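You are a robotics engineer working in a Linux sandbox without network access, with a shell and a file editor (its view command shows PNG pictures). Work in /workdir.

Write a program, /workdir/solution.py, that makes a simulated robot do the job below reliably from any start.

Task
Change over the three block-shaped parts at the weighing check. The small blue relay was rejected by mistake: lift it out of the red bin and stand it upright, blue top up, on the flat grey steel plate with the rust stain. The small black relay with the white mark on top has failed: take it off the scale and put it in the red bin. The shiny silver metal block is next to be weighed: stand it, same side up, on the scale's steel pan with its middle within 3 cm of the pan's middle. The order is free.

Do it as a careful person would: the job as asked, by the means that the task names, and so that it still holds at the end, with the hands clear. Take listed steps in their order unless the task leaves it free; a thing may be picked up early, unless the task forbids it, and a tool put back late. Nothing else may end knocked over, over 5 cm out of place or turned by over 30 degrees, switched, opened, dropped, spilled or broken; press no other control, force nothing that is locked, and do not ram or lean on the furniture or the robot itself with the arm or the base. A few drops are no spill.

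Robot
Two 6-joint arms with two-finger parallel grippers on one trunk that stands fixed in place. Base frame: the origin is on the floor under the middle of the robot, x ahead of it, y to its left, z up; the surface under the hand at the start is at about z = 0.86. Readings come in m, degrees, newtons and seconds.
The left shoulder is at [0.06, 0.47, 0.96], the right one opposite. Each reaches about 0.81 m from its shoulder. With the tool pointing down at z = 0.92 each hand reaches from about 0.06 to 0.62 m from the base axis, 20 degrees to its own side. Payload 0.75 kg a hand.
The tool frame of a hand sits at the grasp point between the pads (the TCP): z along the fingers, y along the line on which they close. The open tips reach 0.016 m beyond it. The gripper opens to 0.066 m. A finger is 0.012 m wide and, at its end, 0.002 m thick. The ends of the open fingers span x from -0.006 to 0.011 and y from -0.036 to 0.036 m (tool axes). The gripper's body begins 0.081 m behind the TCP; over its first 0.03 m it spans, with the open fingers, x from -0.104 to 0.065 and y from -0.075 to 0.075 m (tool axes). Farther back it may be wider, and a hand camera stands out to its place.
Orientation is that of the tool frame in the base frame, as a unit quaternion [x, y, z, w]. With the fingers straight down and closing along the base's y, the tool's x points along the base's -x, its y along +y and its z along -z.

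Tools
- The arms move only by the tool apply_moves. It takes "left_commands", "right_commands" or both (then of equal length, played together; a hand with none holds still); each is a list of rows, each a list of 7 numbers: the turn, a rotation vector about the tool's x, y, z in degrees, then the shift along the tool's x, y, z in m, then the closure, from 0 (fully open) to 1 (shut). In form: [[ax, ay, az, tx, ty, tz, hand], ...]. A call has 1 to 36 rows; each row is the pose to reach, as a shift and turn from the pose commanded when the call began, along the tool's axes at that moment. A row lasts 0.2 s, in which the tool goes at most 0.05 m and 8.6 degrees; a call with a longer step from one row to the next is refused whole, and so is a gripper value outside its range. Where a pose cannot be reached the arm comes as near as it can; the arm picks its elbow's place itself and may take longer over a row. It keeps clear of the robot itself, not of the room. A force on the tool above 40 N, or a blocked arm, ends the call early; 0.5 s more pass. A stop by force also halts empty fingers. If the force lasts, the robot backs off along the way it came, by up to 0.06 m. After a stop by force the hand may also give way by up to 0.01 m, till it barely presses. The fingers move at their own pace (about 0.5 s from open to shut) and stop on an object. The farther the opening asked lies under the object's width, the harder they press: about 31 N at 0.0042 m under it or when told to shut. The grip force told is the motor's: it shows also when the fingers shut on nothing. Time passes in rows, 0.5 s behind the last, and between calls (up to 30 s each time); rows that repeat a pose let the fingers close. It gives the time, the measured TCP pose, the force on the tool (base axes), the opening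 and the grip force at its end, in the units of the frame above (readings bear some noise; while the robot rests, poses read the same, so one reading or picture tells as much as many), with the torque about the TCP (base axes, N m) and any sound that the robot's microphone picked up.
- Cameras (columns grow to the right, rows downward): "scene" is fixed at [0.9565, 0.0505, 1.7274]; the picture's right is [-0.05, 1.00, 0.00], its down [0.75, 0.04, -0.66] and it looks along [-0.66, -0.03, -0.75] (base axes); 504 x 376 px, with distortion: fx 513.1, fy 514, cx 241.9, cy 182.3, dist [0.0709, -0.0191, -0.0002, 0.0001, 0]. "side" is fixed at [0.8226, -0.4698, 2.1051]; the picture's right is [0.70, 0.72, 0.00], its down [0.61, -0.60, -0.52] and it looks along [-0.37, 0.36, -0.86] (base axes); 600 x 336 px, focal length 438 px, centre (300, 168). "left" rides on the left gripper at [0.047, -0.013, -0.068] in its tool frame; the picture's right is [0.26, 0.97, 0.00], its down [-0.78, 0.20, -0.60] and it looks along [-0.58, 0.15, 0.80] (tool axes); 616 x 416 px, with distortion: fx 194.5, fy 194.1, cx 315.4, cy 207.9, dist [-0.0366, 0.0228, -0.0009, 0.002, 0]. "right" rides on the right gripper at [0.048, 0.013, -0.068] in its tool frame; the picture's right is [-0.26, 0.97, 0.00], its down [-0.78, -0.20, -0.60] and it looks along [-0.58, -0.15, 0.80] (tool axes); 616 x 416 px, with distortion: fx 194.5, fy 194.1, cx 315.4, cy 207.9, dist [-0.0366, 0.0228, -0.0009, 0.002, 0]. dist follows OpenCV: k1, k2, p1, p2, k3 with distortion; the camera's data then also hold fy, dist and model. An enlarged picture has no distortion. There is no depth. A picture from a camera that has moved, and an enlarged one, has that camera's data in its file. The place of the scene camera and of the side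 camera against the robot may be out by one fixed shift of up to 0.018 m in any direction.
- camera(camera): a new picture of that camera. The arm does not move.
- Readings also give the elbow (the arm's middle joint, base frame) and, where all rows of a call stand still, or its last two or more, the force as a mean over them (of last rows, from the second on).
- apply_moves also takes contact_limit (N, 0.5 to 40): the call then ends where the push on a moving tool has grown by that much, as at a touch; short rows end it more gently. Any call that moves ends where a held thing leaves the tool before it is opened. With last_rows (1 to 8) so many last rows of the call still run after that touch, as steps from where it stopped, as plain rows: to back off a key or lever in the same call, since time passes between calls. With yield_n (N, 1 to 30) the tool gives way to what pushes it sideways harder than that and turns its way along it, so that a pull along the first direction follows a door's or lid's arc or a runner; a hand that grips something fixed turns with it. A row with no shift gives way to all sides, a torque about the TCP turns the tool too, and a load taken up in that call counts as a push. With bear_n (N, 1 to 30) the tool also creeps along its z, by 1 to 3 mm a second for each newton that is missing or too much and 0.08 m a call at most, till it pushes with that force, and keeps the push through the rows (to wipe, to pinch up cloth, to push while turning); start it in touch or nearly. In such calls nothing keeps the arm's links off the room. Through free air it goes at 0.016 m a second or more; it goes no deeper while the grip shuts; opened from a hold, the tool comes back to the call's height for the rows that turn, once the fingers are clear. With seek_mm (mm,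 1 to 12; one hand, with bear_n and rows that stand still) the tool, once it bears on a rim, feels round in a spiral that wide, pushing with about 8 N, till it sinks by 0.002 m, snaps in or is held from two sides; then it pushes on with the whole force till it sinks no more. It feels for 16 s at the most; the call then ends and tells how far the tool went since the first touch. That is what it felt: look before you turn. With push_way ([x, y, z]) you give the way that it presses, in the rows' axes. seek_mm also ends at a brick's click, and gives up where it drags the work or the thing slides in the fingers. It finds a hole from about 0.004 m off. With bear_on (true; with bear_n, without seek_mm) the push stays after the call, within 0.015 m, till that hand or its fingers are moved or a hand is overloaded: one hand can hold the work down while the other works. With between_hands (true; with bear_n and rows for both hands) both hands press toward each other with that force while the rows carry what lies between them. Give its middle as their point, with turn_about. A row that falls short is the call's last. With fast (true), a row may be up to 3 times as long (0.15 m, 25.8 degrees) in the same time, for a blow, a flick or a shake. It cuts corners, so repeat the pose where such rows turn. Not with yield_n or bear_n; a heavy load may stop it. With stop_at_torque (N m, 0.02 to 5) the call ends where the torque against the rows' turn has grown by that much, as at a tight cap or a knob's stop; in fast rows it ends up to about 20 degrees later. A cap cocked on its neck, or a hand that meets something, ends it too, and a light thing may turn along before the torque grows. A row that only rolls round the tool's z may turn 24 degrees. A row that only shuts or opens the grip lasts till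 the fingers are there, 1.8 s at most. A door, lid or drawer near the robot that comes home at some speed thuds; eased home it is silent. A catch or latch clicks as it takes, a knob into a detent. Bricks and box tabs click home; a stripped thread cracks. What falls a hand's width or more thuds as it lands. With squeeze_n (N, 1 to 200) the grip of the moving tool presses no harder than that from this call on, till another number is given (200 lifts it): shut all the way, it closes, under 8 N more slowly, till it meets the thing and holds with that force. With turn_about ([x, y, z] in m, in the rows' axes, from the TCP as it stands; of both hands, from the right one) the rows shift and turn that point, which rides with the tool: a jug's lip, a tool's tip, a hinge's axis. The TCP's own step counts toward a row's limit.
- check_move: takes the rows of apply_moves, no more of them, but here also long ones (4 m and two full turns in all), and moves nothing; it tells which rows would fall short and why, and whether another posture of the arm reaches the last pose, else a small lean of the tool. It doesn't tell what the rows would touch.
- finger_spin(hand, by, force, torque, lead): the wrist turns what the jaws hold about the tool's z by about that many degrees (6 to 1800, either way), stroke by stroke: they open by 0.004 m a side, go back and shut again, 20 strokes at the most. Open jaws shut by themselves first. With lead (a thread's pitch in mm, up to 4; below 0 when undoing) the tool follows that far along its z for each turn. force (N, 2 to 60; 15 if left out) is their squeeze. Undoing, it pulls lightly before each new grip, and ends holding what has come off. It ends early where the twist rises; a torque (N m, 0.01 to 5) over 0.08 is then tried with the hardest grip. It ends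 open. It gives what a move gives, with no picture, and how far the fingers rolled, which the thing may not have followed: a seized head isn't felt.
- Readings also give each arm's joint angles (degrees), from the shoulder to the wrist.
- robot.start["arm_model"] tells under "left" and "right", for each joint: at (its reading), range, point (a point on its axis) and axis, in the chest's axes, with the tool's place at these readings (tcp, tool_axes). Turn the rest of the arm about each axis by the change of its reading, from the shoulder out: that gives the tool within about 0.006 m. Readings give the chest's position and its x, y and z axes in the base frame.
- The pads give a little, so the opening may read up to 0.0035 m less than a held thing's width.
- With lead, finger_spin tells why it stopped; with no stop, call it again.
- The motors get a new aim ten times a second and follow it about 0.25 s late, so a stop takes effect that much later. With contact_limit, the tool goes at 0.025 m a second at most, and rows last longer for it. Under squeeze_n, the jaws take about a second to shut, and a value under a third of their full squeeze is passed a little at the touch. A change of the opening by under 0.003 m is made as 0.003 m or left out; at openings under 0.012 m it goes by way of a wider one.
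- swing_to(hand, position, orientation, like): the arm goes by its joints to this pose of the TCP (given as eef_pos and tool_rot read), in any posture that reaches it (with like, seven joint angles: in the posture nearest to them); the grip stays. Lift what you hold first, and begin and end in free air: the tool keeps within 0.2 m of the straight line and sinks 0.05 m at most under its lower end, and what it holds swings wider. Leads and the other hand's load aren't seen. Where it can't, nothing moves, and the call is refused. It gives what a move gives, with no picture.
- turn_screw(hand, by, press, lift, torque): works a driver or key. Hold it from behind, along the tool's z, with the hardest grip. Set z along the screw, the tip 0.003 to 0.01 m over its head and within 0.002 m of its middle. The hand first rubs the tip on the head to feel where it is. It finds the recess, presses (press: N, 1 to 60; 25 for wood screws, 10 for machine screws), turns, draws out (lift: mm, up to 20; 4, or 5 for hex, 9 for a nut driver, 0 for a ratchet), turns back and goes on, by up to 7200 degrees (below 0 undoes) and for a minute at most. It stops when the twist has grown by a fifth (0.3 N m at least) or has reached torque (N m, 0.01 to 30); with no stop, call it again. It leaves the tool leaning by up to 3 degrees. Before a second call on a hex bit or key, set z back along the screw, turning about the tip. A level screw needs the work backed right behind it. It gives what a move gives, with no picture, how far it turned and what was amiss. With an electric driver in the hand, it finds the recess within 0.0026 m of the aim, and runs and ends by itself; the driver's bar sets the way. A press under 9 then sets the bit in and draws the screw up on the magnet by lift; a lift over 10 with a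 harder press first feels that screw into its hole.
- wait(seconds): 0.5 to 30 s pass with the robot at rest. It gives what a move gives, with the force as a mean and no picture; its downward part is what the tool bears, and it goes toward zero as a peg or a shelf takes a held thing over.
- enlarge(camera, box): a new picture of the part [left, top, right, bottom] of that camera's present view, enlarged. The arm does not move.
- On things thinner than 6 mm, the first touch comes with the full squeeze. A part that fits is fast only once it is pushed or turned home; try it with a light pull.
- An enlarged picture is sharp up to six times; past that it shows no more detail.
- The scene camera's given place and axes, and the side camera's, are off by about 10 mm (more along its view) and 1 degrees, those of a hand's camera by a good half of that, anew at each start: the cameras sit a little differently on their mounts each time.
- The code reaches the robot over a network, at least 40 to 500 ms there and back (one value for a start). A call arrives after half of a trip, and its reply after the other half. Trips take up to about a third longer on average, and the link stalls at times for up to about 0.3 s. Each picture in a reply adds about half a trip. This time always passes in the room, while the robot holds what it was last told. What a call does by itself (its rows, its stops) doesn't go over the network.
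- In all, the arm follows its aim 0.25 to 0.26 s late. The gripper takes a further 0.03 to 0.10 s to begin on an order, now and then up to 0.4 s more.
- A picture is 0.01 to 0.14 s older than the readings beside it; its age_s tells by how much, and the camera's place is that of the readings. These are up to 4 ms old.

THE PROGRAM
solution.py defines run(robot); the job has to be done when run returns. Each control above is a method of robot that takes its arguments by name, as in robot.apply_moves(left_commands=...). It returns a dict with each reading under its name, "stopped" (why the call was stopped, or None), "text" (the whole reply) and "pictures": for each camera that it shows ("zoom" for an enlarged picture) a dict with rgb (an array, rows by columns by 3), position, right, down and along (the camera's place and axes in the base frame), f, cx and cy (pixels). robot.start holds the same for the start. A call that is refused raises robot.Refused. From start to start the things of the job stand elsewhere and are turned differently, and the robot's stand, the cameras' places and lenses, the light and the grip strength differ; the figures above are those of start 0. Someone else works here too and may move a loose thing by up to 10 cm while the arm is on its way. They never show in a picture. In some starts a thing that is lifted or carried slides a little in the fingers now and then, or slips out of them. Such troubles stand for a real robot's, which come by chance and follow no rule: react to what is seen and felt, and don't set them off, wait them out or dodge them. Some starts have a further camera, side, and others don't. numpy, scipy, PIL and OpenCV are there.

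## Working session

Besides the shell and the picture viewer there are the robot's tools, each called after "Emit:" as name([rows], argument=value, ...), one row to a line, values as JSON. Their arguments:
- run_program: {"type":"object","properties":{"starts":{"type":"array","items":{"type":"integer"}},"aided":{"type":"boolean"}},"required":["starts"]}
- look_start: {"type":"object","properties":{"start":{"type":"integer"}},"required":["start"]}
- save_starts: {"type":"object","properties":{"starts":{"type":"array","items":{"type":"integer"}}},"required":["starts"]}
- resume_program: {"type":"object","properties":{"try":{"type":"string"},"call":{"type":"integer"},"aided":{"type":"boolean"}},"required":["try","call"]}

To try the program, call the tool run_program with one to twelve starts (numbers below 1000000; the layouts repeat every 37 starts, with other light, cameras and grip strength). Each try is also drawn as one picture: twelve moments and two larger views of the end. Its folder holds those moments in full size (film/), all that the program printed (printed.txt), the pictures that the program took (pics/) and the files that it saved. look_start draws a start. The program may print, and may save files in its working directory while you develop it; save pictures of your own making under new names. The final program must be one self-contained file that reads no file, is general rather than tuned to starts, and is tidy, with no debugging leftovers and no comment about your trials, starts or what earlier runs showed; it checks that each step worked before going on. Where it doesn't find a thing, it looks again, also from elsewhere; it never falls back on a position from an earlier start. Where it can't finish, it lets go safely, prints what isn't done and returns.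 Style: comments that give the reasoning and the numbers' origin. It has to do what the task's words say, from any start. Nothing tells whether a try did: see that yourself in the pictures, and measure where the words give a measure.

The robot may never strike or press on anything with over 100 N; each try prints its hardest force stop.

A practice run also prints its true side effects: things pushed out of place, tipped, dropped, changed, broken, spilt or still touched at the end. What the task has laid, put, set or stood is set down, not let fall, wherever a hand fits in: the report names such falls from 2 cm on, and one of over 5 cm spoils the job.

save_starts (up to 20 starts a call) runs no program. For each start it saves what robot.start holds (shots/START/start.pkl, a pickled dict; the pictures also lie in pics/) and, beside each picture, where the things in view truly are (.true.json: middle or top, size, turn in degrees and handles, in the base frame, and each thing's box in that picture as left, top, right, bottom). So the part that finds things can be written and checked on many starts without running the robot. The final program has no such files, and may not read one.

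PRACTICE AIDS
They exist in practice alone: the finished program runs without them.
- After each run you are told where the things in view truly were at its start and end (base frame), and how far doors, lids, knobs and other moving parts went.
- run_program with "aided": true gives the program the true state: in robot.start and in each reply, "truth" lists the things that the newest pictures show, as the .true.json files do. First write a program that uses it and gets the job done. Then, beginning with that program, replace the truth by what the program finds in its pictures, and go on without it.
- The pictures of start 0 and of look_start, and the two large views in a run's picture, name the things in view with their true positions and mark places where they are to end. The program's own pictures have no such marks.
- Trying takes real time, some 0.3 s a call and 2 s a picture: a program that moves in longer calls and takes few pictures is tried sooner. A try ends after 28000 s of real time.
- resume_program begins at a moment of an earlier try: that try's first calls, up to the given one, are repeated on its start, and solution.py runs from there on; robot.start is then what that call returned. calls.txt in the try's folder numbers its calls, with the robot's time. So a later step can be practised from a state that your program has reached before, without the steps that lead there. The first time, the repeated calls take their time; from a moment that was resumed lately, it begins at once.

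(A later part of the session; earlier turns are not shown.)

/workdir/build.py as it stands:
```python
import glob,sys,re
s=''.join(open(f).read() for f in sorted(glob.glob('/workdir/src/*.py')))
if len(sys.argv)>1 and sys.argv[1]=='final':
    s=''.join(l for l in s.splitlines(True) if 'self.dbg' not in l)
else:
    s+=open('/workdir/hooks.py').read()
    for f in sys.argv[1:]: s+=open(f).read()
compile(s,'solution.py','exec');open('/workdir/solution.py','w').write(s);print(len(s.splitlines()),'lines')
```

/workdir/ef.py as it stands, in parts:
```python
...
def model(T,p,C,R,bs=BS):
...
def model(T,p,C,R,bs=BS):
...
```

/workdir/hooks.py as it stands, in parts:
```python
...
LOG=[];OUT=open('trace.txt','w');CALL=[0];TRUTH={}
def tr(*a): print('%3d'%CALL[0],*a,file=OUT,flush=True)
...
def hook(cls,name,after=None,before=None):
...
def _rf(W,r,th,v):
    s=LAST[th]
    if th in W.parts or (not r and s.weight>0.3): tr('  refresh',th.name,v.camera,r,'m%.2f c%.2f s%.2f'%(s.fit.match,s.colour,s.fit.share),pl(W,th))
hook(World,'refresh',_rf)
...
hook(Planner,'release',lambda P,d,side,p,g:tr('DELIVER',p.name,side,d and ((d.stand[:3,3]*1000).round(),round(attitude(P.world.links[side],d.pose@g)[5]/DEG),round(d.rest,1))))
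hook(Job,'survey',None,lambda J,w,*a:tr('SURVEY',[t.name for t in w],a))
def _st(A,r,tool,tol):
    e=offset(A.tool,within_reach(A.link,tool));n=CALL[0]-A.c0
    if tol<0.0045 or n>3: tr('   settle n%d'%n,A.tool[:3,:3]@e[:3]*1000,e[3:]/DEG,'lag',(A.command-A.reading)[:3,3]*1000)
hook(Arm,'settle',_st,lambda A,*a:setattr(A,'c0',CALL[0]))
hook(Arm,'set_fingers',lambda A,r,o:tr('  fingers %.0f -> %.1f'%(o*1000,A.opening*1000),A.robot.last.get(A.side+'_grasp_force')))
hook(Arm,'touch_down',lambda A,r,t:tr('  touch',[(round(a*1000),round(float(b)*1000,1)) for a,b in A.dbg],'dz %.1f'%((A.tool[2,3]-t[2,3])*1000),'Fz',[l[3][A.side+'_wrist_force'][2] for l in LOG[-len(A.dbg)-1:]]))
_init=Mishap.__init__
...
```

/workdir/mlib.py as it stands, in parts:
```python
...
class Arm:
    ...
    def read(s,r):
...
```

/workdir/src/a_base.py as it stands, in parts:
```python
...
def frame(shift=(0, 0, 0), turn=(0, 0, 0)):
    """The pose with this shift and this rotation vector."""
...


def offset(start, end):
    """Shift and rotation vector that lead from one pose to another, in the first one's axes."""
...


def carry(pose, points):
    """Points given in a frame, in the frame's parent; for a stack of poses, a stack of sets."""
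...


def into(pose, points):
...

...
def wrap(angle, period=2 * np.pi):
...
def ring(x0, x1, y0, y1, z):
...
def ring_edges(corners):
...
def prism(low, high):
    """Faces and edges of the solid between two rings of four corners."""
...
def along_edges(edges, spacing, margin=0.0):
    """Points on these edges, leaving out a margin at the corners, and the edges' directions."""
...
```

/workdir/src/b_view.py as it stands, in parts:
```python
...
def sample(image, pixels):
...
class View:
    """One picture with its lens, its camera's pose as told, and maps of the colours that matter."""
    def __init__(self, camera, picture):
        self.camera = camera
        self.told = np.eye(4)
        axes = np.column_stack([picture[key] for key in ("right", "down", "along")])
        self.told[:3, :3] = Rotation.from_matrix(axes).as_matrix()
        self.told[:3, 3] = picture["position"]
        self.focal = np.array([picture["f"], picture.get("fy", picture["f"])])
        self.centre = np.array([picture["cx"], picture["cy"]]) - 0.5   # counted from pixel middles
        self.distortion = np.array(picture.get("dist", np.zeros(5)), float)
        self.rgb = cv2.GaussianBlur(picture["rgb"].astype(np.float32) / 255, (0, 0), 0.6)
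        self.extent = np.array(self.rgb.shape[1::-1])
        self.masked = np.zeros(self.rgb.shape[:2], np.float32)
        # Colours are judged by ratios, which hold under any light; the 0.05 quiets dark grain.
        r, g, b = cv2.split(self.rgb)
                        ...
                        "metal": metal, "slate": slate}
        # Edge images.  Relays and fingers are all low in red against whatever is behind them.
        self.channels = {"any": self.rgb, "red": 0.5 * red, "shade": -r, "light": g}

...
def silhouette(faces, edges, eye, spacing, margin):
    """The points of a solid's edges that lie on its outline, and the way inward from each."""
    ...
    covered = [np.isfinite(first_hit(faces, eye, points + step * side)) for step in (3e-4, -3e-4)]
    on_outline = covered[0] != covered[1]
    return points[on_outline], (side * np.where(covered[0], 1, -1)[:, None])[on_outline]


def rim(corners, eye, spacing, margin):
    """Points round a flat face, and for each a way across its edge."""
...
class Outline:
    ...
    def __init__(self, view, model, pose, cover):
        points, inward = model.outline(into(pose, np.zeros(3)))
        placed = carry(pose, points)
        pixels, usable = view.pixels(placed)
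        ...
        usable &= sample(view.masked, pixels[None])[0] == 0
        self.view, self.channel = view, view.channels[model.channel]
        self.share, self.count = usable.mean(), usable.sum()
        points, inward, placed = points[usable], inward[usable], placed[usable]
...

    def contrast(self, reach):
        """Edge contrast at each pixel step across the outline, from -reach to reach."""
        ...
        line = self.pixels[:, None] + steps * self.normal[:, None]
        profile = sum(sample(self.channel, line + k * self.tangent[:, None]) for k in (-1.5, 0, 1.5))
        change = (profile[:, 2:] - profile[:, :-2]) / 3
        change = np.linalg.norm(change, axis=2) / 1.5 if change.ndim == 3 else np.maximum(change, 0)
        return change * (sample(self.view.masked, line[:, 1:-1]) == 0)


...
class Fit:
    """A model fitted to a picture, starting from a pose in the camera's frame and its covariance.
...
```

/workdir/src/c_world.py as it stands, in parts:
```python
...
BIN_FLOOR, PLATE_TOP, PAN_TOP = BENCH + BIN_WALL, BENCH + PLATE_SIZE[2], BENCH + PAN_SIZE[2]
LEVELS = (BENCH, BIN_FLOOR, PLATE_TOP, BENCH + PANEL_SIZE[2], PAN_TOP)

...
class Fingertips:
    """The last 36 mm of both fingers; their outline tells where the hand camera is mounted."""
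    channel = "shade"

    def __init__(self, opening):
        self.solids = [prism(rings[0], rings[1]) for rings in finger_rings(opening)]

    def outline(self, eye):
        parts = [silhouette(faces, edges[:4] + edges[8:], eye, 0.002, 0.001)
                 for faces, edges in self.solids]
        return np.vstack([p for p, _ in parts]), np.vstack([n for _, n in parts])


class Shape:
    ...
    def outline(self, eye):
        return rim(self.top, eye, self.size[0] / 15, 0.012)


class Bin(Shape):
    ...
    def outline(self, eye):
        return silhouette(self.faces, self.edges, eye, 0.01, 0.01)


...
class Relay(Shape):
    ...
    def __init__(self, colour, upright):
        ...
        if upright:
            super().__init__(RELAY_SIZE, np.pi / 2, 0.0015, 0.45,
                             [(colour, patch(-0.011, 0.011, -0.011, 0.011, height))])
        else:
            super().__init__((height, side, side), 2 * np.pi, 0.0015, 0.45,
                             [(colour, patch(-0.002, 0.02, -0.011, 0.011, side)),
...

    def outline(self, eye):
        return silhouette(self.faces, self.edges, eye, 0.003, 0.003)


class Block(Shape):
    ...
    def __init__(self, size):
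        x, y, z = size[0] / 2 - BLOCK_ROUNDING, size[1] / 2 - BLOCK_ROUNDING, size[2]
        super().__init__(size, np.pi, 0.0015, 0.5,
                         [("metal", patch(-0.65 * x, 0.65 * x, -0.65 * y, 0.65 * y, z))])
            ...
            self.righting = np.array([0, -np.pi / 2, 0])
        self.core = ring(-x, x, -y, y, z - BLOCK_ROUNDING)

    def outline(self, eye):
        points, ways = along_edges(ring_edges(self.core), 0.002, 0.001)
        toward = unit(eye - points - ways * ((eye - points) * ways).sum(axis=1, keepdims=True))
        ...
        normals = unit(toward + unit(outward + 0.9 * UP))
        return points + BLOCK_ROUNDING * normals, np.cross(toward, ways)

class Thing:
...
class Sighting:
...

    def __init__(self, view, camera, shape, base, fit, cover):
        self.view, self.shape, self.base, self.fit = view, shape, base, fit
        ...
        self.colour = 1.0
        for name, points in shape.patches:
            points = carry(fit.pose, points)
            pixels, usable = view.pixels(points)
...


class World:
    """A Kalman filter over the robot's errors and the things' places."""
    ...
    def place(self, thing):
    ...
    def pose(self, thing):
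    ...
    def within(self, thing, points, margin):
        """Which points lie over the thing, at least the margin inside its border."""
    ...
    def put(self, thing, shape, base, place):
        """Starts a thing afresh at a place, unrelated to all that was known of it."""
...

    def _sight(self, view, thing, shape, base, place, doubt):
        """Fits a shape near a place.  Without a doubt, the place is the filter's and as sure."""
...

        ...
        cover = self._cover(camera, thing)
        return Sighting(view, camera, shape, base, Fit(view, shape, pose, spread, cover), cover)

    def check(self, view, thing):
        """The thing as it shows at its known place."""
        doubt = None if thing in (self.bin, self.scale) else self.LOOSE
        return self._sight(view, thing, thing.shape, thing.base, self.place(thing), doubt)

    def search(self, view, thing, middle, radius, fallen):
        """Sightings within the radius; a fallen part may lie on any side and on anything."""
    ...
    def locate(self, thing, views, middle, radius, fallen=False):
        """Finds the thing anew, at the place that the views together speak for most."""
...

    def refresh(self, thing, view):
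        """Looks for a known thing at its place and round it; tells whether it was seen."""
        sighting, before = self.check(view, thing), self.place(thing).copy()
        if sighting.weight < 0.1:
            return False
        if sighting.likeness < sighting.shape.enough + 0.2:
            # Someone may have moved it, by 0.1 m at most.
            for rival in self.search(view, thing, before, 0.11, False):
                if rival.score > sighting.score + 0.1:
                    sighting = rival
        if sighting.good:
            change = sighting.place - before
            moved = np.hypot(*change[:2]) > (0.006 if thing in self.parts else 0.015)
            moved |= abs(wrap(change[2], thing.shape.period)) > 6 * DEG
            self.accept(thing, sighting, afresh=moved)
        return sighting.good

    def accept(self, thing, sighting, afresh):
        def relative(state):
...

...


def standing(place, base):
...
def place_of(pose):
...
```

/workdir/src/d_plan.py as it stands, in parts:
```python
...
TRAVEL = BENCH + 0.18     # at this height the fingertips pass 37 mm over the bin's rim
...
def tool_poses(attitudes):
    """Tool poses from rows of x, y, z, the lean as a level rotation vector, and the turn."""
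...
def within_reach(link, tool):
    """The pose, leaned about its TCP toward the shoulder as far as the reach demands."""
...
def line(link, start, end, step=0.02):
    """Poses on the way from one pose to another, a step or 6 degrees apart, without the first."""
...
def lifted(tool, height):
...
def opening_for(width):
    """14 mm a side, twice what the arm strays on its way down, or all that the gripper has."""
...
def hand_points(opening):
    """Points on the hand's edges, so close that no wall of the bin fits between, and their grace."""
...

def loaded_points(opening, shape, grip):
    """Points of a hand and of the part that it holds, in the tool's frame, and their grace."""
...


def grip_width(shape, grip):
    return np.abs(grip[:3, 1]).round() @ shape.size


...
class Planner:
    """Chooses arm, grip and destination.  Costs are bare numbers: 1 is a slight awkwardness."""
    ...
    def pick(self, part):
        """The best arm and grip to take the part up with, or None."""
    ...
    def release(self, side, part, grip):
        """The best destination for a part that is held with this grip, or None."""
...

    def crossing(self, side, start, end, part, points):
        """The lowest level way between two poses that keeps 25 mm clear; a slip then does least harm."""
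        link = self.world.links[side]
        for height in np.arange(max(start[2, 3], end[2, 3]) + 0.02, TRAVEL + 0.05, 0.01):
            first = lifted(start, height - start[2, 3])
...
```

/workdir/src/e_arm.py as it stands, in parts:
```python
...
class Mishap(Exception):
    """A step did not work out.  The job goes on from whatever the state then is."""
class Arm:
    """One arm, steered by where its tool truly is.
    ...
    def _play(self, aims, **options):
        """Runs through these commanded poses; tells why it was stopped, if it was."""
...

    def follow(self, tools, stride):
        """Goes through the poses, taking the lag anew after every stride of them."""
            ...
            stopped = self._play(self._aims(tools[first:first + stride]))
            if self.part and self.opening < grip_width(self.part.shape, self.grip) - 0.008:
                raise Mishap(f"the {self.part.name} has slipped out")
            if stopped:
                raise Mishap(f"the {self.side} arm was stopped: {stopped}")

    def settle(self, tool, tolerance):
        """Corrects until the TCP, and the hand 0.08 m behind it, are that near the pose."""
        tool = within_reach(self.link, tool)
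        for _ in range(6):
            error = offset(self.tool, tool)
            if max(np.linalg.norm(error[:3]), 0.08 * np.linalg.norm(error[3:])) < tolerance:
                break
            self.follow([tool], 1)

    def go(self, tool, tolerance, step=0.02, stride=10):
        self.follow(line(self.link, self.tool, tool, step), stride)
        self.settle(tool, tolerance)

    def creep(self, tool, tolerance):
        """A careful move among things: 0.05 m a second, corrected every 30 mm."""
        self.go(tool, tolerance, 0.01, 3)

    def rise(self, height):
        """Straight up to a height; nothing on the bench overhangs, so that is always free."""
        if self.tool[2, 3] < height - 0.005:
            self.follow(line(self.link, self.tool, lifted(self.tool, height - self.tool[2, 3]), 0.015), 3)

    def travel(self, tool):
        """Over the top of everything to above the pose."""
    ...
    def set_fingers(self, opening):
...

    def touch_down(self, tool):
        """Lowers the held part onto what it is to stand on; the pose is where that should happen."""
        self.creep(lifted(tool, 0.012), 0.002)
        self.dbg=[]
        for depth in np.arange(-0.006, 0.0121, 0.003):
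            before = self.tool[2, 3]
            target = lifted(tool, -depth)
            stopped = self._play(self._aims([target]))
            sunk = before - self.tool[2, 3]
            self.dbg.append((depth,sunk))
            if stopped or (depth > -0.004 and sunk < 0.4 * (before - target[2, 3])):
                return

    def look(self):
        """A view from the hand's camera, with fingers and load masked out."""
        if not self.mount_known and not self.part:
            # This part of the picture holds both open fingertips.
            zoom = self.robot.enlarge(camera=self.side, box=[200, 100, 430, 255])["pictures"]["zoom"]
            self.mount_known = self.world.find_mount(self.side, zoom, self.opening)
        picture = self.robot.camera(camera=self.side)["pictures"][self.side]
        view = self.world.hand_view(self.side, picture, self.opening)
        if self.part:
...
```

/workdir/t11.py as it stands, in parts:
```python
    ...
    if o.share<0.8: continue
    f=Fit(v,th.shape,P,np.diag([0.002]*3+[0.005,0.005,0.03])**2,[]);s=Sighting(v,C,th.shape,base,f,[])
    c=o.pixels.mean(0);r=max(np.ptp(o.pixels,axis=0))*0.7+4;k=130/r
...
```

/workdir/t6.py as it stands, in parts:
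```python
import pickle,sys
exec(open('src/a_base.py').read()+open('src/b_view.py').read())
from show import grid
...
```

```bash
cd /workdir && python3 - <<'E'
s=open('src/b_view.py').read()
s=s.replace('''    on_outline = covered[0] != covered[1]
    return points[on_outline], (side * np.where(covered[0], 1, -1)[:, None])[on_outline]''','''    on_outline = covered[0] != covered[1]
    return points[on_outline], (side * np.where(covered[0], 1, -1)[:, None])[on_outline]''')
s=s.replace('''        points, inward = model.outline(into(pose, np.zeros(3)))
''','''        runs = model.outline(into(pose, np.zeros(3)))
        points, inward = (np.vstack([run[k] for run in runs]) for k in (1, 2))
        kinds = np.concatenate([[run[0]] * len(run[1]) for run in runs])
''')
s=s.replace('''        self.view, self.channel = view, view.channels[model.channel]
''','''        self.view, self.kinds = view, kinds[usable]
''')
s=s.replace('''        profile = sum(sample(self.channel, line + k * self.tangent[:, None]) for k in (-1.5, 0, 1.5))
        change = (profile[:, 2:] - profile[:, :-2]) / 3
        change = np.linalg.norm(change, axis=2) / 1.5 if change.ndim == 3 else np.maximum(change, 0)
        return change * (sample(self.view.masked, line[:, 1:-1]) == 0)''','''        contrast = np.zeros((self.count, 2 * reach + 1))
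        for kind in set(self.kinds):
            image = self.view.channels[kind]
            profile = sum(sample(image, line + k * self.tangent[:, None]) for k in (-1.5, 0, 1.5))
            rise = (profile[:, 2:] - profile[:, :-2]) / 3
            rise = np.linalg.norm(rise, axis=2) / 1.5 if kind == "any" else np.maximum(rise, 0)
            contrast[self.kinds == kind] = rise[self.kinds == kind]
        return contrast * (sample(self.view.masked, line[:, 1:-1]) == 0)''')
s=s.replace("        # Edge images.  Relays and fingers are all low in red against whatever is behind them.\n","        # Images for edges.  All but the first must rise toward a thing's inside; relays and\n        # fingers are all low in red against whatever is behind them.\n")
open('src/b_view.py','w').write(s)

s=open('src/c_world.py').read()
s=s.replace('''    channel = "shade"

    def __init__(self, opening):''','''
    def __init__(self, opening):''')
s=s.replace('''        parts = [silhouette(faces, edges[:4] + edges[8:], eye, 0.002, 0.001)
                 for faces, edges in self.solids]
        return np.vstack([p for p, _ in parts]), np.vstack([n for _, n in parts])''','''        return [("shade", *silhouette(faces, edges[:4] + edges[8:], eye, 0.002, 0.001))
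                for faces, edges in self.solids]''')
s=s.replace("        return rim(self.top, eye, self.size[0] / 15, 0.012)","""        \"\"\"Runs of edge points seen from the eye: the image they show in, points, ways inward.\"\"\"
        return [(self.channel, *rim(self.top, eye, self.size[0] / 15, 0.012))]""")
s=s.replace("        return silhouette(self.faces, self.edges, eye, 0.01, 0.01)","        return [(self.channel, *silhouette(self.faces, self.edges, eye, 0.01, 0.01))]")
s=s.replace("        return silhouette(self.faces, self.edges, eye, 0.003, 0.003)","        return [(self.channel, *silhouette(self.faces, self.edges, eye, 0.003, 0.003))]")
s=s.replace('''        self.core = ring(-x, x, -y, y, z - BLOCK_ROUNDING)
''','''        self.crown = ring(-x, x, -y, y, z - BLOCK_ROUNDING)
        self.core = prism(ring(-x, x, -y, y, BLOCK_ROUNDING), self.crown)
''').replace("along_edges(ring_edges(self.core), 0.002, 0.001)","along_edges(ring_edges(self.crown), 0.003, 0.001)")
s=s.replace('''        return points + BLOCK_ROUNDING * normals, np.cross(toward, ways)
''','''        border, inward = silhouette(*self.core, eye, 0.003, 0.001)
        return [("light", points + BLOCK_ROUNDING * normals, np.cross(toward, ways)),
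                ("any", border - BLOCK_ROUNDING * inward, inward)]

''')
s=s.replace("super().__init__(size, np.pi, 0.0015, 0.5,","super().__init__(size, np.pi, 0.0015, 0.42,")
s=s.replace("super().__init__(RELAY_SIZE, np.pi / 2, 0.0015, 0.45,","super().__init__(RELAY_SIZE, np.pi / 2, 0.0015, 0.52,").replace("2 * np.pi, 0.0015, 0.45,","2 * np.pi, 0.0015, 0.52,")
# sightings: colour only where identity is in doubt
s=s.replace("def __init__(self, view, camera, shape, base, fit, cover):","def __init__(self, view, camera, shape, base, fit, cover, by_colour):")
s=s.replace("        for name, points in shape.patches:\n            points = carry(fit.pose","        for name, points in shape.patches if by_colour else []:\n            points = carry(fit.pose")
s=s.replace("def _sight(self, view, thing, shape, base, place, doubt):","def _sight(self, view, thing, shape, base, place, doubt, by_colour=True):")
s=s.replace("Fit(view, shape, pose, spread, cover), cover)","Fit(view, shape, pose, spread, cover), cover, by_colour)")
s=s.replace("return self._sight(view, thing, thing.shape, thing.base, self.place(thing), doubt)","return self._sight(view, thing, thing.shape, thing.base, self.place(thing), doubt, thing in self.parts)")
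a=s.index('    def refresh(');b=s.index('    def accept(')
s=s[:a]+'''    def refresh(self, thing, view):
        """Looks for a known thing at its place and round it; tells whether it was seen."""
        sighting, before = self.check(view, thing), self.place(thing).copy()
        expected = sighting
        # Someone may have moved it, by 0.1 m at most.  Large things are often partly hidden by an
        # arm, so for them a poor match means little unless most of the outline is in view.
        if thing in self.parts and sighting.score < 0.65 or sighting.weight > 0.8 and sighting.score < 0.4:
            for rival in self.search(view, thing, before, 0.11, False):
                if rival.score > max(expected.score, thing.shape.enough) + 0.1 and rival.score > sighting.score:
                    sighting = rival
        if sighting.good:
            change = sighting.place - before
            moved = np.hypot(*change[:2]) > 0.008 or abs(wrap(change[2], thing.shape.period)) > 8 * DEG
            self.accept(thing, sighting, afresh=moved and (thing in self.parts or sighting is not expected))
        return sighting.good

'''+s[b:]
open('src/c_world.py','w').write(s)

s=open('src/e_arm.py').read()
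a=s.index('    def settle(');b=s.index('    def rise(')
s=s[:a]+'''    def settle(self, tool, tolerance):
        """Corrects until the TCP, and the hand 0.08 m behind it, are that near the pose.

        Up and down it allows twice as much: turning the shoulder back costs the most lag.
        """
        tool = within_reach(self.link, tool)
        for _ in range(6):
            shift, turn = (tool - self.tool)[:3, 3] * (1, 1, 0.5), offset(self.tool, tool)[3:]
            if max(np.linalg.norm(shift), 0.08 * np.linalg.norm(turn)) < tolerance:
                break
            self.follow([tool], 1)

    def go(self, tool, tolerance, step=0.02, stride=10):
        self.follow(line(self.link, self.tool, tool, step), stride)
        self.settle(tool, tolerance)

    def creep(self, tool, tolerance):
        """A careful move among things: 0.05 m a second, corrected every 30 mm."""
        self.go(tool, tolerance, 0.01, 3)

'''+s[b:]
a=s.index('    def touch_down(');b=s.index('    def look(')
s=s[:a]+'''    def touch_down(self, tool):
        """Lowers the held part until it bears on something; the pose is where that should happen.

        The force reading is mostly friction, so the robot's own light push does the feeling.  In
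        15 rows it creeps farther than friction can hold back: no headway then means contact.
        """
        self.creep(lifted(tool, 0.012), 0.003)
        self.dbg=[]
        for _ in range(4):
            before, down = self.tool[2, 3], -self.reading[2, :3]
            stopped = self._play([self.command] * 15, bear_n=4, push_way=down.tolist())
            self.command = self.reading
            self.dbg.append((0,before-self.tool[2,3]))
            gap = self.tool[2, 3] - tool[2, 3]
            if stopped or before - self.tool[2, 3] < 0.001 or gap < -0.012:
                break
        self._check_load()
        if abs(gap) > 0.012:
            raise Mishap(f"the {self.part.name} found no footing at the expected height")

'''+s[b:]
s=s.replace('''            if self.part and self.opening < grip_width(self.part.shape, self.grip) - 0.008:
                raise Mishap(f"the {self.part.name} has slipped out")
''','''            self._check_load()
''')
s=s.replace('''    def follow(self''','''    def has_lost_part(self):
        return self.part is not None and self.opening < grip_width(self.part.shape, self.grip) - 0.008

    def _check_load(self):
        if self.has_lost_part():
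            raise Mishap(f"the {self.part.name} has slipped out")

    def follow(self''')
open('src/e_arm.py','w').write(s)
E
cat > src/f_job.py <<'E'


# ----------------------------------------------------------------------------------- the job

class Job:
    """Works toward the goal one step at a time, each chosen from what is known by then."""

    STEPS = 60            # an undisturbed job takes about a dozen
    HOVER = 0.065         # over the grip pose: the fingertips then clear the part by 25 mm
    # Where the hands look from, one round after another: x, y left, y right and turn.
    LOOKOUTS = ((0.31, 0.20, -0.15, 0), (0.42, 0.12, -0.24, 0), (0.27, 0.34, -0.02, 0),
                (0.40, 0.32, -0.08, -50 * DEG), (0.30, 0.06, -0.32, 50 * DEG))

    def __init__(self, robot):
        self.robot, self.world = robot, World(robot.start)
        self.planner = Planner(self.world)
        self.arms = {side: Arm(robot, self.world, side) for side in SIDES}
        self.placed = set()       # parts that were set down by hand and seen standing afterwards
        self.lost = set()         # things that were known once, and are best sought near there
        self.misses = {thing: 0 for thing in self.world.things}

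    # Looking.

    def look(self, arm):
        """Takes a picture by hand, and lets the large things in it correct the arm's pose."""
        view = arm.look()
        for thing in self.world.fixtures:
            if thing.known:
                self.world.refresh(thing, view)
        return view

    def overview(self, round_):
        """Views from all cameras, with the hands 0.27 m over the bench and out of the way."""
        world = self.world
        x, y_left, y_right, turn = self.LOOKOUTS[round_]
        for arm in self.arms.values():
            arm.rise(TRAVEL)
        # The hand that has to make room goes first.
        moves = zip(self.arms.values(), (y_left, y_right))
        for arm, y in sorted(moves, key=lambda move: (move[0].tool[1, 3] - move[1]) * move[0].link.shoulder[1]):
            arm.travel(tool_poses([x, y, BENCH + 0.27, 0, 0, turn])[0])
        fixed = [View(name, self.robot.camera(camera=name)["pictures"][name]) for name in world.fixed_cameras]
        # Bin and scale come first: they show each camera where it is.
        for view in fixed:
            for thing in (world.bin, world.scale):
                if thing.known:
                    world.refresh(thing, view)
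                else:
                    world.locate(thing, [view], *WHOLE_BENCH)
        return [self.look(arm) for arm in self.arms.values()] + fixed

    def find(self, things):
        """Seeks these things; each miss makes the next search wider and from elsewhere."""
        world = self.world
        views = self.overview(max(self.misses[thing] for thing in things))
        for thing in things:
            if not thing.known:
                near = thing in self.lost and self.misses[thing] < 2
                area = (world.place(thing), 0.2) if near else WHOLE_BENCH
                fallen = thing in world.parts and (thing in self.lost or self.misses[thing] > 0)
                world.locate(thing, views, *area, fallen)
            self.misses[thing] = 0 if thing.known else self.misses[thing] + 1

    def lose(self, part):
        part.known = False
        self.placed.discard(part)
        self.lost.add(part)

    def confirm(self):
        """Looks at the finished work once more with all cameras; tells whether it still holds."""
        views = self.overview(0)
        for part in list(self.placed):
            sightings = [self.world.check(view, part) for view in views]
            self.dbg=[round(s.evidence,2) for s in sightings]
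            if sum(sighting.evidence for sighting in sightings) < 0:
                self.lose(part)
                return False
        return True

    # Handling.

    def park(self, arm):
        """Takes the hand up and out to its own side, clear of the other arm's work."""
        x, y, _ = arm.link.shoulder
        rest = tool_poses([x + 0.24, 0.9 * y, BENCH + 0.29, 0, 0, 0])[0]
        if np.linalg.norm(arm.tool[:3, 3] - rest[:3, 3]) > 0.05:
            arm.travel(rest)

    def take(self, part, side, grip):
        """Grips the part, after a look from just above it and another with the fingers round it."""
        arm, world = self.arms[side], self.world
        planned, width = world.pose(part), grip_width(part.shape, grip)
        for other in self.arms.values():
            if other is not arm:
                self.park(other)
        arm.travel(planned @ grip)
        arm.set_fingers(opening_for(width))
        for height, tolerance in ((self.HOVER, 0.004), (0.0, 0.0025)):
            arm.creep(lifted(planned @ grip, height), tolerance)
            if not world.refresh(part, self.look(arm)):
                self.lose(part)
                raise Mishap(f"the {part.name} is not where it was")
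            planned = self.track(part, planned)
            arm.settle(lifted(planned @ grip, height), tolerance)
        self.placed.discard(part)
        error = offset(planned @ grip, arm.tool)
        arm.set_fingers(0.0)
        # The pads give by up to 3.5 mm.
        if abs(arm.opening + 0.001 - width) > 0.005:
            arm.set_fingers(opening_for(width))
            self.lose(part)
            raise Mishap(f"the fingers missed the {part.name}")
        # Closing pads centre the part and square it up; the rest of the error stays.
        arm.part, arm.grip = part, grip @ frame((error[0], 0, error[2]), (0, error[4], 0))
        part.known = False

    def track(self, part, planned):
        """The part's new pose, turned as near as can be to the planned one, if that is close."""
        change = self.world.place(part) - place_of(planned)
        change[2] = wrap(change[2], part.shape.period)
        if np.hypot(*change[:2]) > 0.015 or abs(change[2]) > 15 * DEG:
            raise Mishap(f"the {part.name} is not as planned for")
        return standing(place_of(planned) + change, part.base)

    def deliver(self, arm):
        """Carries the held part to its goal or a stopover, sets it down and sees that it stands."""
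        part, world = arm.part, self.world
        destination = self.planner.release(arm.side, part, arm.grip)
        if destination is None:
            raise Mishap(f"there is no place for the {part.name}")
        hover = lifted(destination.pose @ arm.grip, 0.035)
        way = self.planner.crossing(arm.side, part, arm.grip, arm.tool, hover)
        arm.rise(way[0][2, 3])
        arm.settle(way[0], 0.004)
        arm.follow(way[1:], 6)
        arm.settle(way[-1], 0.004)
        arm.creep(hover, 0.004)
        before = np.array([world.place(thing) for thing in world.fixtures])
        self.look(arm)
        if np.abs([world.place(thing) for thing in world.fixtures] - before)[:, :2].max() > 0.008:
            raise Mishap(f"the place for the {part.name} is not as planned for")
        arm.touch_down(destination.pose @ arm.grip)
        expected = place_of(arm.tool @ np.linalg.inv(destination.pose @ arm.grip) @ destination.stand)
        width, arm.part = grip_width(part.shape, arm.grip), None
        world.put(part, destination.shape, destination.stand[2, 3], expected)
        arm.set_fingers(opening_for(width))
        arm.rise(arm.tool[2, 3] + self.HOVER)
        # A toppled relay seen end-on looks upright, but 15 mm or more out of place.
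        if not world.refresh(part, self.look(arm)) or np.hypot(*(world.place(part) - expected)[:2]) > 0.009:
            self.lose(part)
            raise Mishap(f"the {part.name} is not standing where it was set down")
        self.placed.add(part)

    # The course of the job.

    def holder(self, part):
        world = self.world
        return {world.blue: world.plate, world.black: world.bin, world.block: world.scale}[part]

    def done(self, part):
        world, holder = self.world, self.holder(part)
        if not (part in self.placed and holder.known):
            return False
        middle = world.pose(part)[:3, 3]
        if part is world.black:
            return part.base == BIN_FLOOR and world.within(holder, middle, 0.01)
        if part is world.blue:
            return part.shape.upright and part.base == PLATE_TOP and world.within(holder, middle, 0.018)
        # 30 mm are allowed; 10 of them are kept for errors of measuring.
        off_middle = np.linalg.norm(middle[:2] - world.place(holder)[:2])
        return part.shape.upright and part.base == PAN_TOP and off_middle < 0.02

    def step(self):
        """Does the next thing that is due; tells whether there is nothing more to do."""
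        world = self.world
        for arm in self.arms.values():
            if arm.has_lost_part():
                world.put(arm.part, arm.part.shape, BENCH, place_of(arm.tool))
                self.lose(arm.part)
                arm.part = None
                arm.rise(TRAVEL)
                arm.set_fingers(FULL_OPENING)
            if arm.part:
                self.deliver(arm)
                return False
        missing = [t for t in world.things if not t.known and self.misses[t] < len(self.LOOKOUTS)]
        if missing:
            self.find(missing)
            return False
        # Without bin and scale, neither the arms' errors nor the obstacles are known.
        for part in world.parts if world.bin.known and world.scale.known else []:
            if part.known and self.holder(part).known and not self.done(part):
                choice = self.planner.pick(part)
                if choice:
                    self.take(part, *choice)
                    return False
        return self.confirm()

    def work(self):
        for _ in range(self.STEPS):
            try:
                if self.step():
                    break
            except Mishap as mishap:
                print(f"{mishap}; trying again")
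        for part in self.world.parts:
            if not self.done(part):
                print(f"Not done: the {part.name} is not in its place.")


def run(robot):
    Job(robot).work()
E
python3 - <<'E'
s=open('/workdir/src/d_plan.py').read()
s=s.replace('''    def crossing(self, side, start, end, part, points):
        """The lowest level way between two poses that keeps 25 mm clear; a slip then does least harm."""
        link = self.world.links[side]
''','''    def crossing(self, side, part, grip, start, end):
        """The lowest level way between two poses that keeps 25 mm clear; a slip then does least harm."""
        link, hand = self.world.links[side], hand_points(grip_width(part.shape, grip))[0]
        points = np.vstack([hand, into(grip, along_edges(part.shape.edges, 0.009)[0])])
''')
a=s.index('def loaded_points');b=s.index('def grip_width');s=s[:a]+s[b:]
s=s.replace("max(start[2, 3], end[2, 3]) + 0.02, TRAVEL + 0.05","max(start[2, 3] + 0.02, end[2, 3]), TRAVEL + 0.15")
open('/workdir/src/d_plan.py','w').write(s)
s=open('/workdir/src/c_world.py').read()
s=s.replace("LEVELS = (","WHOLE_BENCH = ((0.43, 0.0), 0.58)         # middle and radius of a search\nLEVELS = (")
open('/workdir/src/c_world.py','w').write(s)
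s=open('/workdir/hooks.py').read()
s=s.replace("hook(Job,'survey',None,lambda J,w,*a:tr('SURVEY',[t.name for t in w],a))","hook(Job,'find',None,lambda J,w:tr('FIND',[t.name for t in w]))\nhook(Job,'confirm',lambda J,r:tr('CONFIRM',r,getattr(J,'dbg',None)))")
s=s.replace("if tol<0.0045 or n>3:","if n>3 or (tol<0.0045 and np.linalg.norm(e[:3])>0.0045):")
s=s.replace("[(round(a*1000),round(float(b)*1000,1)) for a,b in A.dbg]","[round(float(b)*1000,1) for a,b in A.dbg]")
s=s.replace("[l[3][A.side+'_wrist_force'][2] for l in LOG[-len(A.dbg)-1:]]","[l[3].get(A.side+'_wrist_force',[0]*3)[2] for l in LOG[-len(A.dbg)-1:]]")
s=s.replace("hook(Arm,'set_fingers',lambda A,r,o:tr(","hook(Arm,'set_fingers',lambda A,r,o:o==0 and tr(")
s=s.replace("if th in W.parts or (not r and s.weight>0.3)","if th in W.parts or (not r and s.weight>0.8)")
open('/workdir/hooks.py','w').write(s)
E
python3 build.py; sed -i 's/v,C,th.shape,base,f,\[\])/v,C,th.shape,base,f,[],True)/' t11.py; export OMP_NUM_THREADS=1 OPENBLAS_NUM_THREADS=1; python3 t7.py 0 1 2 5 7 > v/o1 2>&1 & python3 t7.py 10 11 14 18 19 > v/o2 2>&1; wait; cat v/o1 v/o2 | tr -s ' '
```

```text
1566 lines
0 -2,-20/ -3 -6,-11/ -2 m1 m1 0.9 0.5 0.9 0.2 0.5 0.2 | pla -1, 25/ -1 0.68/0.32 | blu -9, 26/ -2 0.0/0.0 | bla -35, 17/ 3 0.14/0.14 | blo -16,-12/ -7 0.3/0.13 43s
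1 51, 6/ -0 50, 10/ 1 m1 m1 0.9 0.7 0.8 0.3 0.4 0.8 | pla 14, -7/ 1 0.48/0.4 | blu 117,-460/ -6 0.06/0.06 | bla -20,-17/ 3 0.12/0.12 | blo 66, 15/ 0 0.14/0.14 43s
2 11, 35/ 0 7, 29/ 0 m1 m1 0.8 0.7 0.8 0.3 0.0 0.4 | pla 11, 32/ 1 0.67/0.67 | blu -11, 9/ 2 0.08/-0.07 | bla -22,-18/-93 0.01/0.01 | blo -18, 5/ -0 0.09/0.09 42s
5 21, -0/ 1 24, -2/ 1 m1 m1 0.8 0.7 0.8 0.4 0.0 0.3 | pla 7, -3/ 8 0.28/0.14 | blu -13, 18/ -0 0.08/0.08 | bla -5,-10/ -1 0.13/-0.11 | blo -20,-143/-60 0.02/0.02 41s
7 -3, 0/ 1 3, 2/ 1 m1 m1 0.8 0.8 0.9 0.5 0.0 0.8 | pla 9, 4/ -0 0.51/0.49 | blu 11, 3/ -1 0.09/0.0 | bla -1, -2/ 1 0.19/0.03 | blo 1, 1/ -4 0.1/0.03 42s
10 14,-10/ -0 9,-13/ 0 m1 m1 0.9 0.9 0.9 0.3 0.0 0.5 | pla 12,-12/ -0 0.58/0.55 | blu -11,-17/ -1 0.02/0.02 | bla 3,-18/ 5 0.16/0.16 | blo -1,-166/ 74 0.08/0.08 40s
11 14, 7/ -0 14, 6/ 0 m1 m1 0.6 0.9 0.9 0.6 0.8 0.7 | pla 8, 4/ -2 0.42/-0.01 | blu 9, 4/ 2 0.16/-0.29 | bla 5, 3/ -1 0.37/-0.06 | blo 16, 8/ 0 0.15/-0.02 46s
14 6, 1/ 0 6, 0/ 0 m1 m1 0.8 0.8 0.9 0.6 0.0 0.6 | pla 6, 0/ -1 0.43/0.09 | blu 7, 4/ 0 0.2/-0.13 | bla 4, 1/ -0 0.18/-0.17 | blo 5, 1/ -6 0.07/-0.05 42s
18 27, 16/ -0 14, 11/ -1 m1 m1 0.8 0.7 0.7 0.2 0.0 0.5 | pla 20, 14/ -0 0.59/0.59 | blu -6, -7/ -3 0.07/0.04 | bla -4, -3/ 4 0.05/-0.03 | blo 12,-106/-46 0.05/0.05 44s
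19 15, 11/ -1 6, 11/ -1 m1 m1 0.9 0.7 0.8 0.4 0.0 0.5 | pla 16, 11/ 1 0.56/0.52 | blu -14, 23/ 0 0.08/0.08 | bla -28, 10/174 0.06/0.06 | blo -19, 17/ -6 0.06/0.06 41s
```

```bash
cd /workdir; ls; wc -l src/*.py; cat src/a_base.py
```

```text
build.py
dev.py
ef.py
exp.py
fr.py
gt.py
hooks.py
mlib.py
mont.py
mv.py
ov.py
pics
reg.pkl
reg2.pkl
runs
shots
show.py
solution.py
src
start0
t1.py
t10.py
t11.py
t12.py
t13.py
t2.py
t3.py
t4.py
t5.py
t6.py
t7.py
t8.py
t9.py
v
  202 src/a_base.py
  193 src/b_view.py
  509 src/c_world.py
  247 src/d_plan.py
  138 src/e_arm.py
  212 src/f_job.py
 1501 total
"""Change over the three parts at the weighing check.

Blue relay: red bin -> steel plate.  Black relay: scale -> red bin.  Silver block: bench -> pan.

The arms' readings are off by degrees, so the hand cameras do the measuring.  Outlines of the
bin, pan, plate and fingertips are fitted to every picture, and one Kalman filter turns the fits
into joint offsets, camera mounts and the places of the things.  A small planner then picks arm,
grip and path from reach and clearance.  Neither arm reaches both bin and pan's middle, so a part
may be set down once between the arms.  Every step is checked in a fresh picture.

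Lengths are in metres and angles in radians.  A pose is a 4 x 4 matrix in the base frame.
"""
import itertools

import cv2
import numpy as np
from scipy.ndimage import gaussian_filter1d
from scipy.spatial.transform import Rotation

DEG = np.pi / 180
UP = np.array([0.0, 0.0, 1.0])
SIDES = ("left", "right")

# The bench height is given by the task; the other sizes are measured on the things themselves.
BENCH = 0.86
RELAY_SIZE = (0.027, 0.027, 0.046)
BLOCK_SIZE = (0.043, 0.054, 0.046)
BLOCK_ROUNDING = 0.0055
PLATE_SIZE = (0.170, 0.090, 0.010)
PAN_SIZE = (0.280, 0.290, 0.050)     # the height is that of the pan over the bench
PANEL_SIZE = (0.080, 0.300, 0.036)   # the scale's strip with keys and display, on the pan's -x side
BIN_SIZE = (0.231, 0.148, 0.127)     # at the rim; the open front is on the bin's -x side
BIN_TAPER = (0.004, 0.005)           # each wall stands this much farther in at the bottom
BIN_FRONT = 0.083                    # height of the low front wall
BIN_FLANGE = 0.015                   # the side walls reach this far round the front
BIN_WALL = 0.004                     # thickness of the walls and the floor

# The gripper in its tool frame: from the task's figures, and from pictures where these give none.
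FULL_OPENING = 0.066
TIP = 0.016                          # the fingertips reach this far beyond the TCP
PAD_X = 0.0025                       # the middle of the pads lies this far along the tool's x
# A finger's sections from the tip back: z, x from, x to, and y from, y to beyond the opening.
FINGER = ((TIP, -0.0028, 0.0078, 0.0, 0.0003),
          (-0.020, -0.0143, 0.015, 0.003, 0.016),
          (-0.040, -0.022, 0.023, 0.005, 0.027),
          (-0.056, -0.028, 0.032, 0.007, 0.029),
          (-0.081, -0.021, 0.022, 0.008, 0.029))
# The rest of the hand as profiles (x, z), each with its half width in y.
HAND = ((0.076, ((-0.031, -0.107), (-0.021, -0.081), (0, -0.081), (0.021, -0.081), (0.031, -0.107))),
        (0.025, ((0.04, -0.077), (0.065, -0.077), (0.065, -0.097))),                       # camera
        (0.026, ((-0.04, -0.091), (-0.048, -0.118), (-0.068, -0.118), (-0.105, -0.10),
                 (-0.118, -0.13))),                                                        # bracket
        (0.035, ((0.035, -0.107), (0.04, -0.23), (-0.04, -0.23), (-0.035, -0.107))))       # wrist


def frame(shift=(0, 0, 0), turn=(0, 0, 0)):
    """The pose with this shift and this rotation vector."""
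    pose = np.eye(4)
    pose[:3, :3] = cv2.Rodrigues(np.array(turn, float))[0]
    pose[:3, 3] = shift
    return pose


def offset(start, end):
    """Shift and rotation vector that lead from one pose to another, in the first one's axes."""
    step = np.linalg.inv(start) @ end
    return np.r_[step[:3, 3], Rotation.from_matrix(step[:3, :3]).as_rotvec()]


def carry(pose, points):
    """Points given in a frame, in the frame's parent; for a stack of poses, a stack of sets."""
    return points @ np.swapaxes(pose[..., :3, :3], -1, -2) + pose[..., None, :3, 3]


def into(pose, points):
    return (points - pose[:3, 3]) @ pose[:3, :3]


def unit(vectors):
    return vectors / (np.linalg.norm(vectors, axis=-1, keepdims=True) + 1e-12)


def dot(a, b):
    return (a * b).sum(axis=-1)


def wrap(angle, period=2 * np.pi):
    return (angle + period / 2) % period - period / 2


def ring(x0, x1, y0, y1, z):
    return np.array([(x0, y0, z), (x1, y0, z), (x1, y1, z), (x0, y1, z)], float)


def centred_ring(length, width, z):
    return ring(-length / 2, length / 2, -width / 2, width / 2, z)


def ring_edges(corners):
    return [(corners[i], corners[(i + 1) % 4]) for i in range(4)]


def prism(low, high):
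    """Faces and edges of the solid between two rings of four corners."""
    walls = [(low[i], low[(i + 1) % 4], high[(i + 1) % 4], high[i]) for i in range(4)]
    return np.array([low, high] + walls), ring_edges(low) + ring_edges(high) + list(zip(low, high))


def along_edges(edges, spacing, margin=0.0):
    """Points on these edges, leaving out a margin at the corners, and the edges' directions."""
    points, ways = [], []
    for a, b in edges:
        length = np.linalg.norm(b - a)
        count = max(2, round((length - 2 * margin) / spacing) + 1)
        points.append(a + np.linspace(margin, length - margin, count)[:, None] * unit(b - a))
        ways.append(np.tile(unit(b - a), (count, 1)))
    return np.vstack(points), np.vstack(ways)


def first_hit(faces, eye, points):
    """Where the ray from the eye to each point first meets a face: 1 at the point, inf for never."""
    rays = points - eye
    nearest = np.full(len(points), np.inf)
    for face in faces:
        # A ray passes through a convex face if it is on the same side of all four edges.
        sides = rays @ np.cross(face - eye, np.roll(face, -1, axis=0) - eye).T
        normal = np.cross(face[2] - face[0], face[3] - face[1])
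        share = (face[0] - eye) @ normal / (rays @ normal + 1e-18)
        through = ((sides > 0).all(1) | (sides < 0).all(1)) & (share > 0)
        nearest[through] = np.minimum(nearest, share)[through]
    return nearest


def finger_rings(opening):
    """For each finger the rings of its sections, from the tip back."""
    return [[ring(x0, x1, sign * (opening / 2 + y0), sign * (opening / 2 + y1), z)
             for z, x0, x1, y0, y1 in FINGER] for sign in (-1, 1)]


def finger_faces(opening):
    return np.vstack([prism(a, b)[0] for rings in finger_rings(opening)
                      for a, b in zip(rings, rings[1:])])


def bin_shape():
    """Faces and edges of the bin: a floor, three high walls and a low front between flanges."""
    length, width, height = BIN_SIZE
    top = centred_ring(length, width, height)
    low = centred_ring(length - 2 * BIN_TAPER[0], width - 2 * BIN_TAPER[1], 0)
    lip = low + (top - low) * BIN_FRONT / height
    faces = [low, (low[3], low[0], lip[0], lip[3])]
    faces += [(low[i], low[i + 1], top[i + 1], top[i]) for i in range(3)]
    edges = ring_edges(top)[:3] + ring_edges(low) + [(lip[3], lip[0])] + list(zip(low, top))
    for corner, inward in ((0, BIN_FLANGE), (3, -BIN_FLANGE)):
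        foot, head = lip[corner] + (0, inward, 0), top[corner] + (0, inward, 0)
        faces.append((lip[corner], foot, head, top[corner]))
        edges.append((foot, head))
    return np.array(faces), edges


class Linkage:
    """An arm's geometry: two links from the shoulder to a wrist whose three axes meet."""

    def __init__(self, model, chest):
        points = np.array(model["point"]) + chest
        self.shoulder = points[1]
        self.upper = np.linalg.norm(points[3] - points[1])
        self.fore = np.linalg.norm(points[5] - points[3])
        self.hand = np.linalg.norm(np.array(model["tcp"]) + chest - points[5])

    def wrist(self, tool):
        return tool[..., :3, 3] - self.hand * tool[..., :3, 2]

    def stretch(self, tool):
        """Distance from the shoulder to the wrist."""
        return np.linalg.norm(self.wrist(tool) - self.shoulder, axis=-1)

    def joints(self, tool):
        """Axis and a point on it for each of the six joints, with the elbow up."""
        wrist, fingers = self.wrist(tool), tool[..., :3, 2]
        span = np.minimum(self.stretch(tool), self.upper + self.fore - 1e-4)[..., None]
        out = unit(wrist - self.shoulder)
        across = unit(np.cross(UP, out))
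        reach = (span ** 2 + self.upper ** 2 - self.fore ** 2) / (2 * span)
        rise = np.sqrt(np.maximum(self.upper ** 2 - reach ** 2, 0))
        elbow = self.shoulder + reach * out + rise * np.cross(out, across)
        forearm = unit(wrist - elbow)
        axes = (UP, across, across, forearm, unit(np.cross(forearm, fingers)), fingers)
        return axes, (self.shoulder, self.shoulder, elbow, wrist, wrist, wrist)

    def wrist_angles(self, tool):
        """The wrist's bend, and its roll from where the hand camera faces the shoulder."""
        (_, _, _, forearm, hinge, fingers), _ = self.joints(tool)
        closing = tool[..., :3, 1]
        roll = np.arctan2(dot(np.cross(hinge, closing), fingers), dot(hinge, closing))
        return np.arccos(np.clip(dot(forearm, fingers), -1, 1)), roll

    def shifted(self, tool, offsets):
        """Where the tool gets to if each joint turns on by its offset."""
        for axis, point, angle in reversed(list(zip(*self.joints(tool), offsets))):
            tool = frame(point, axis * angle) @ frame(-point) @ tool
        return tool
```

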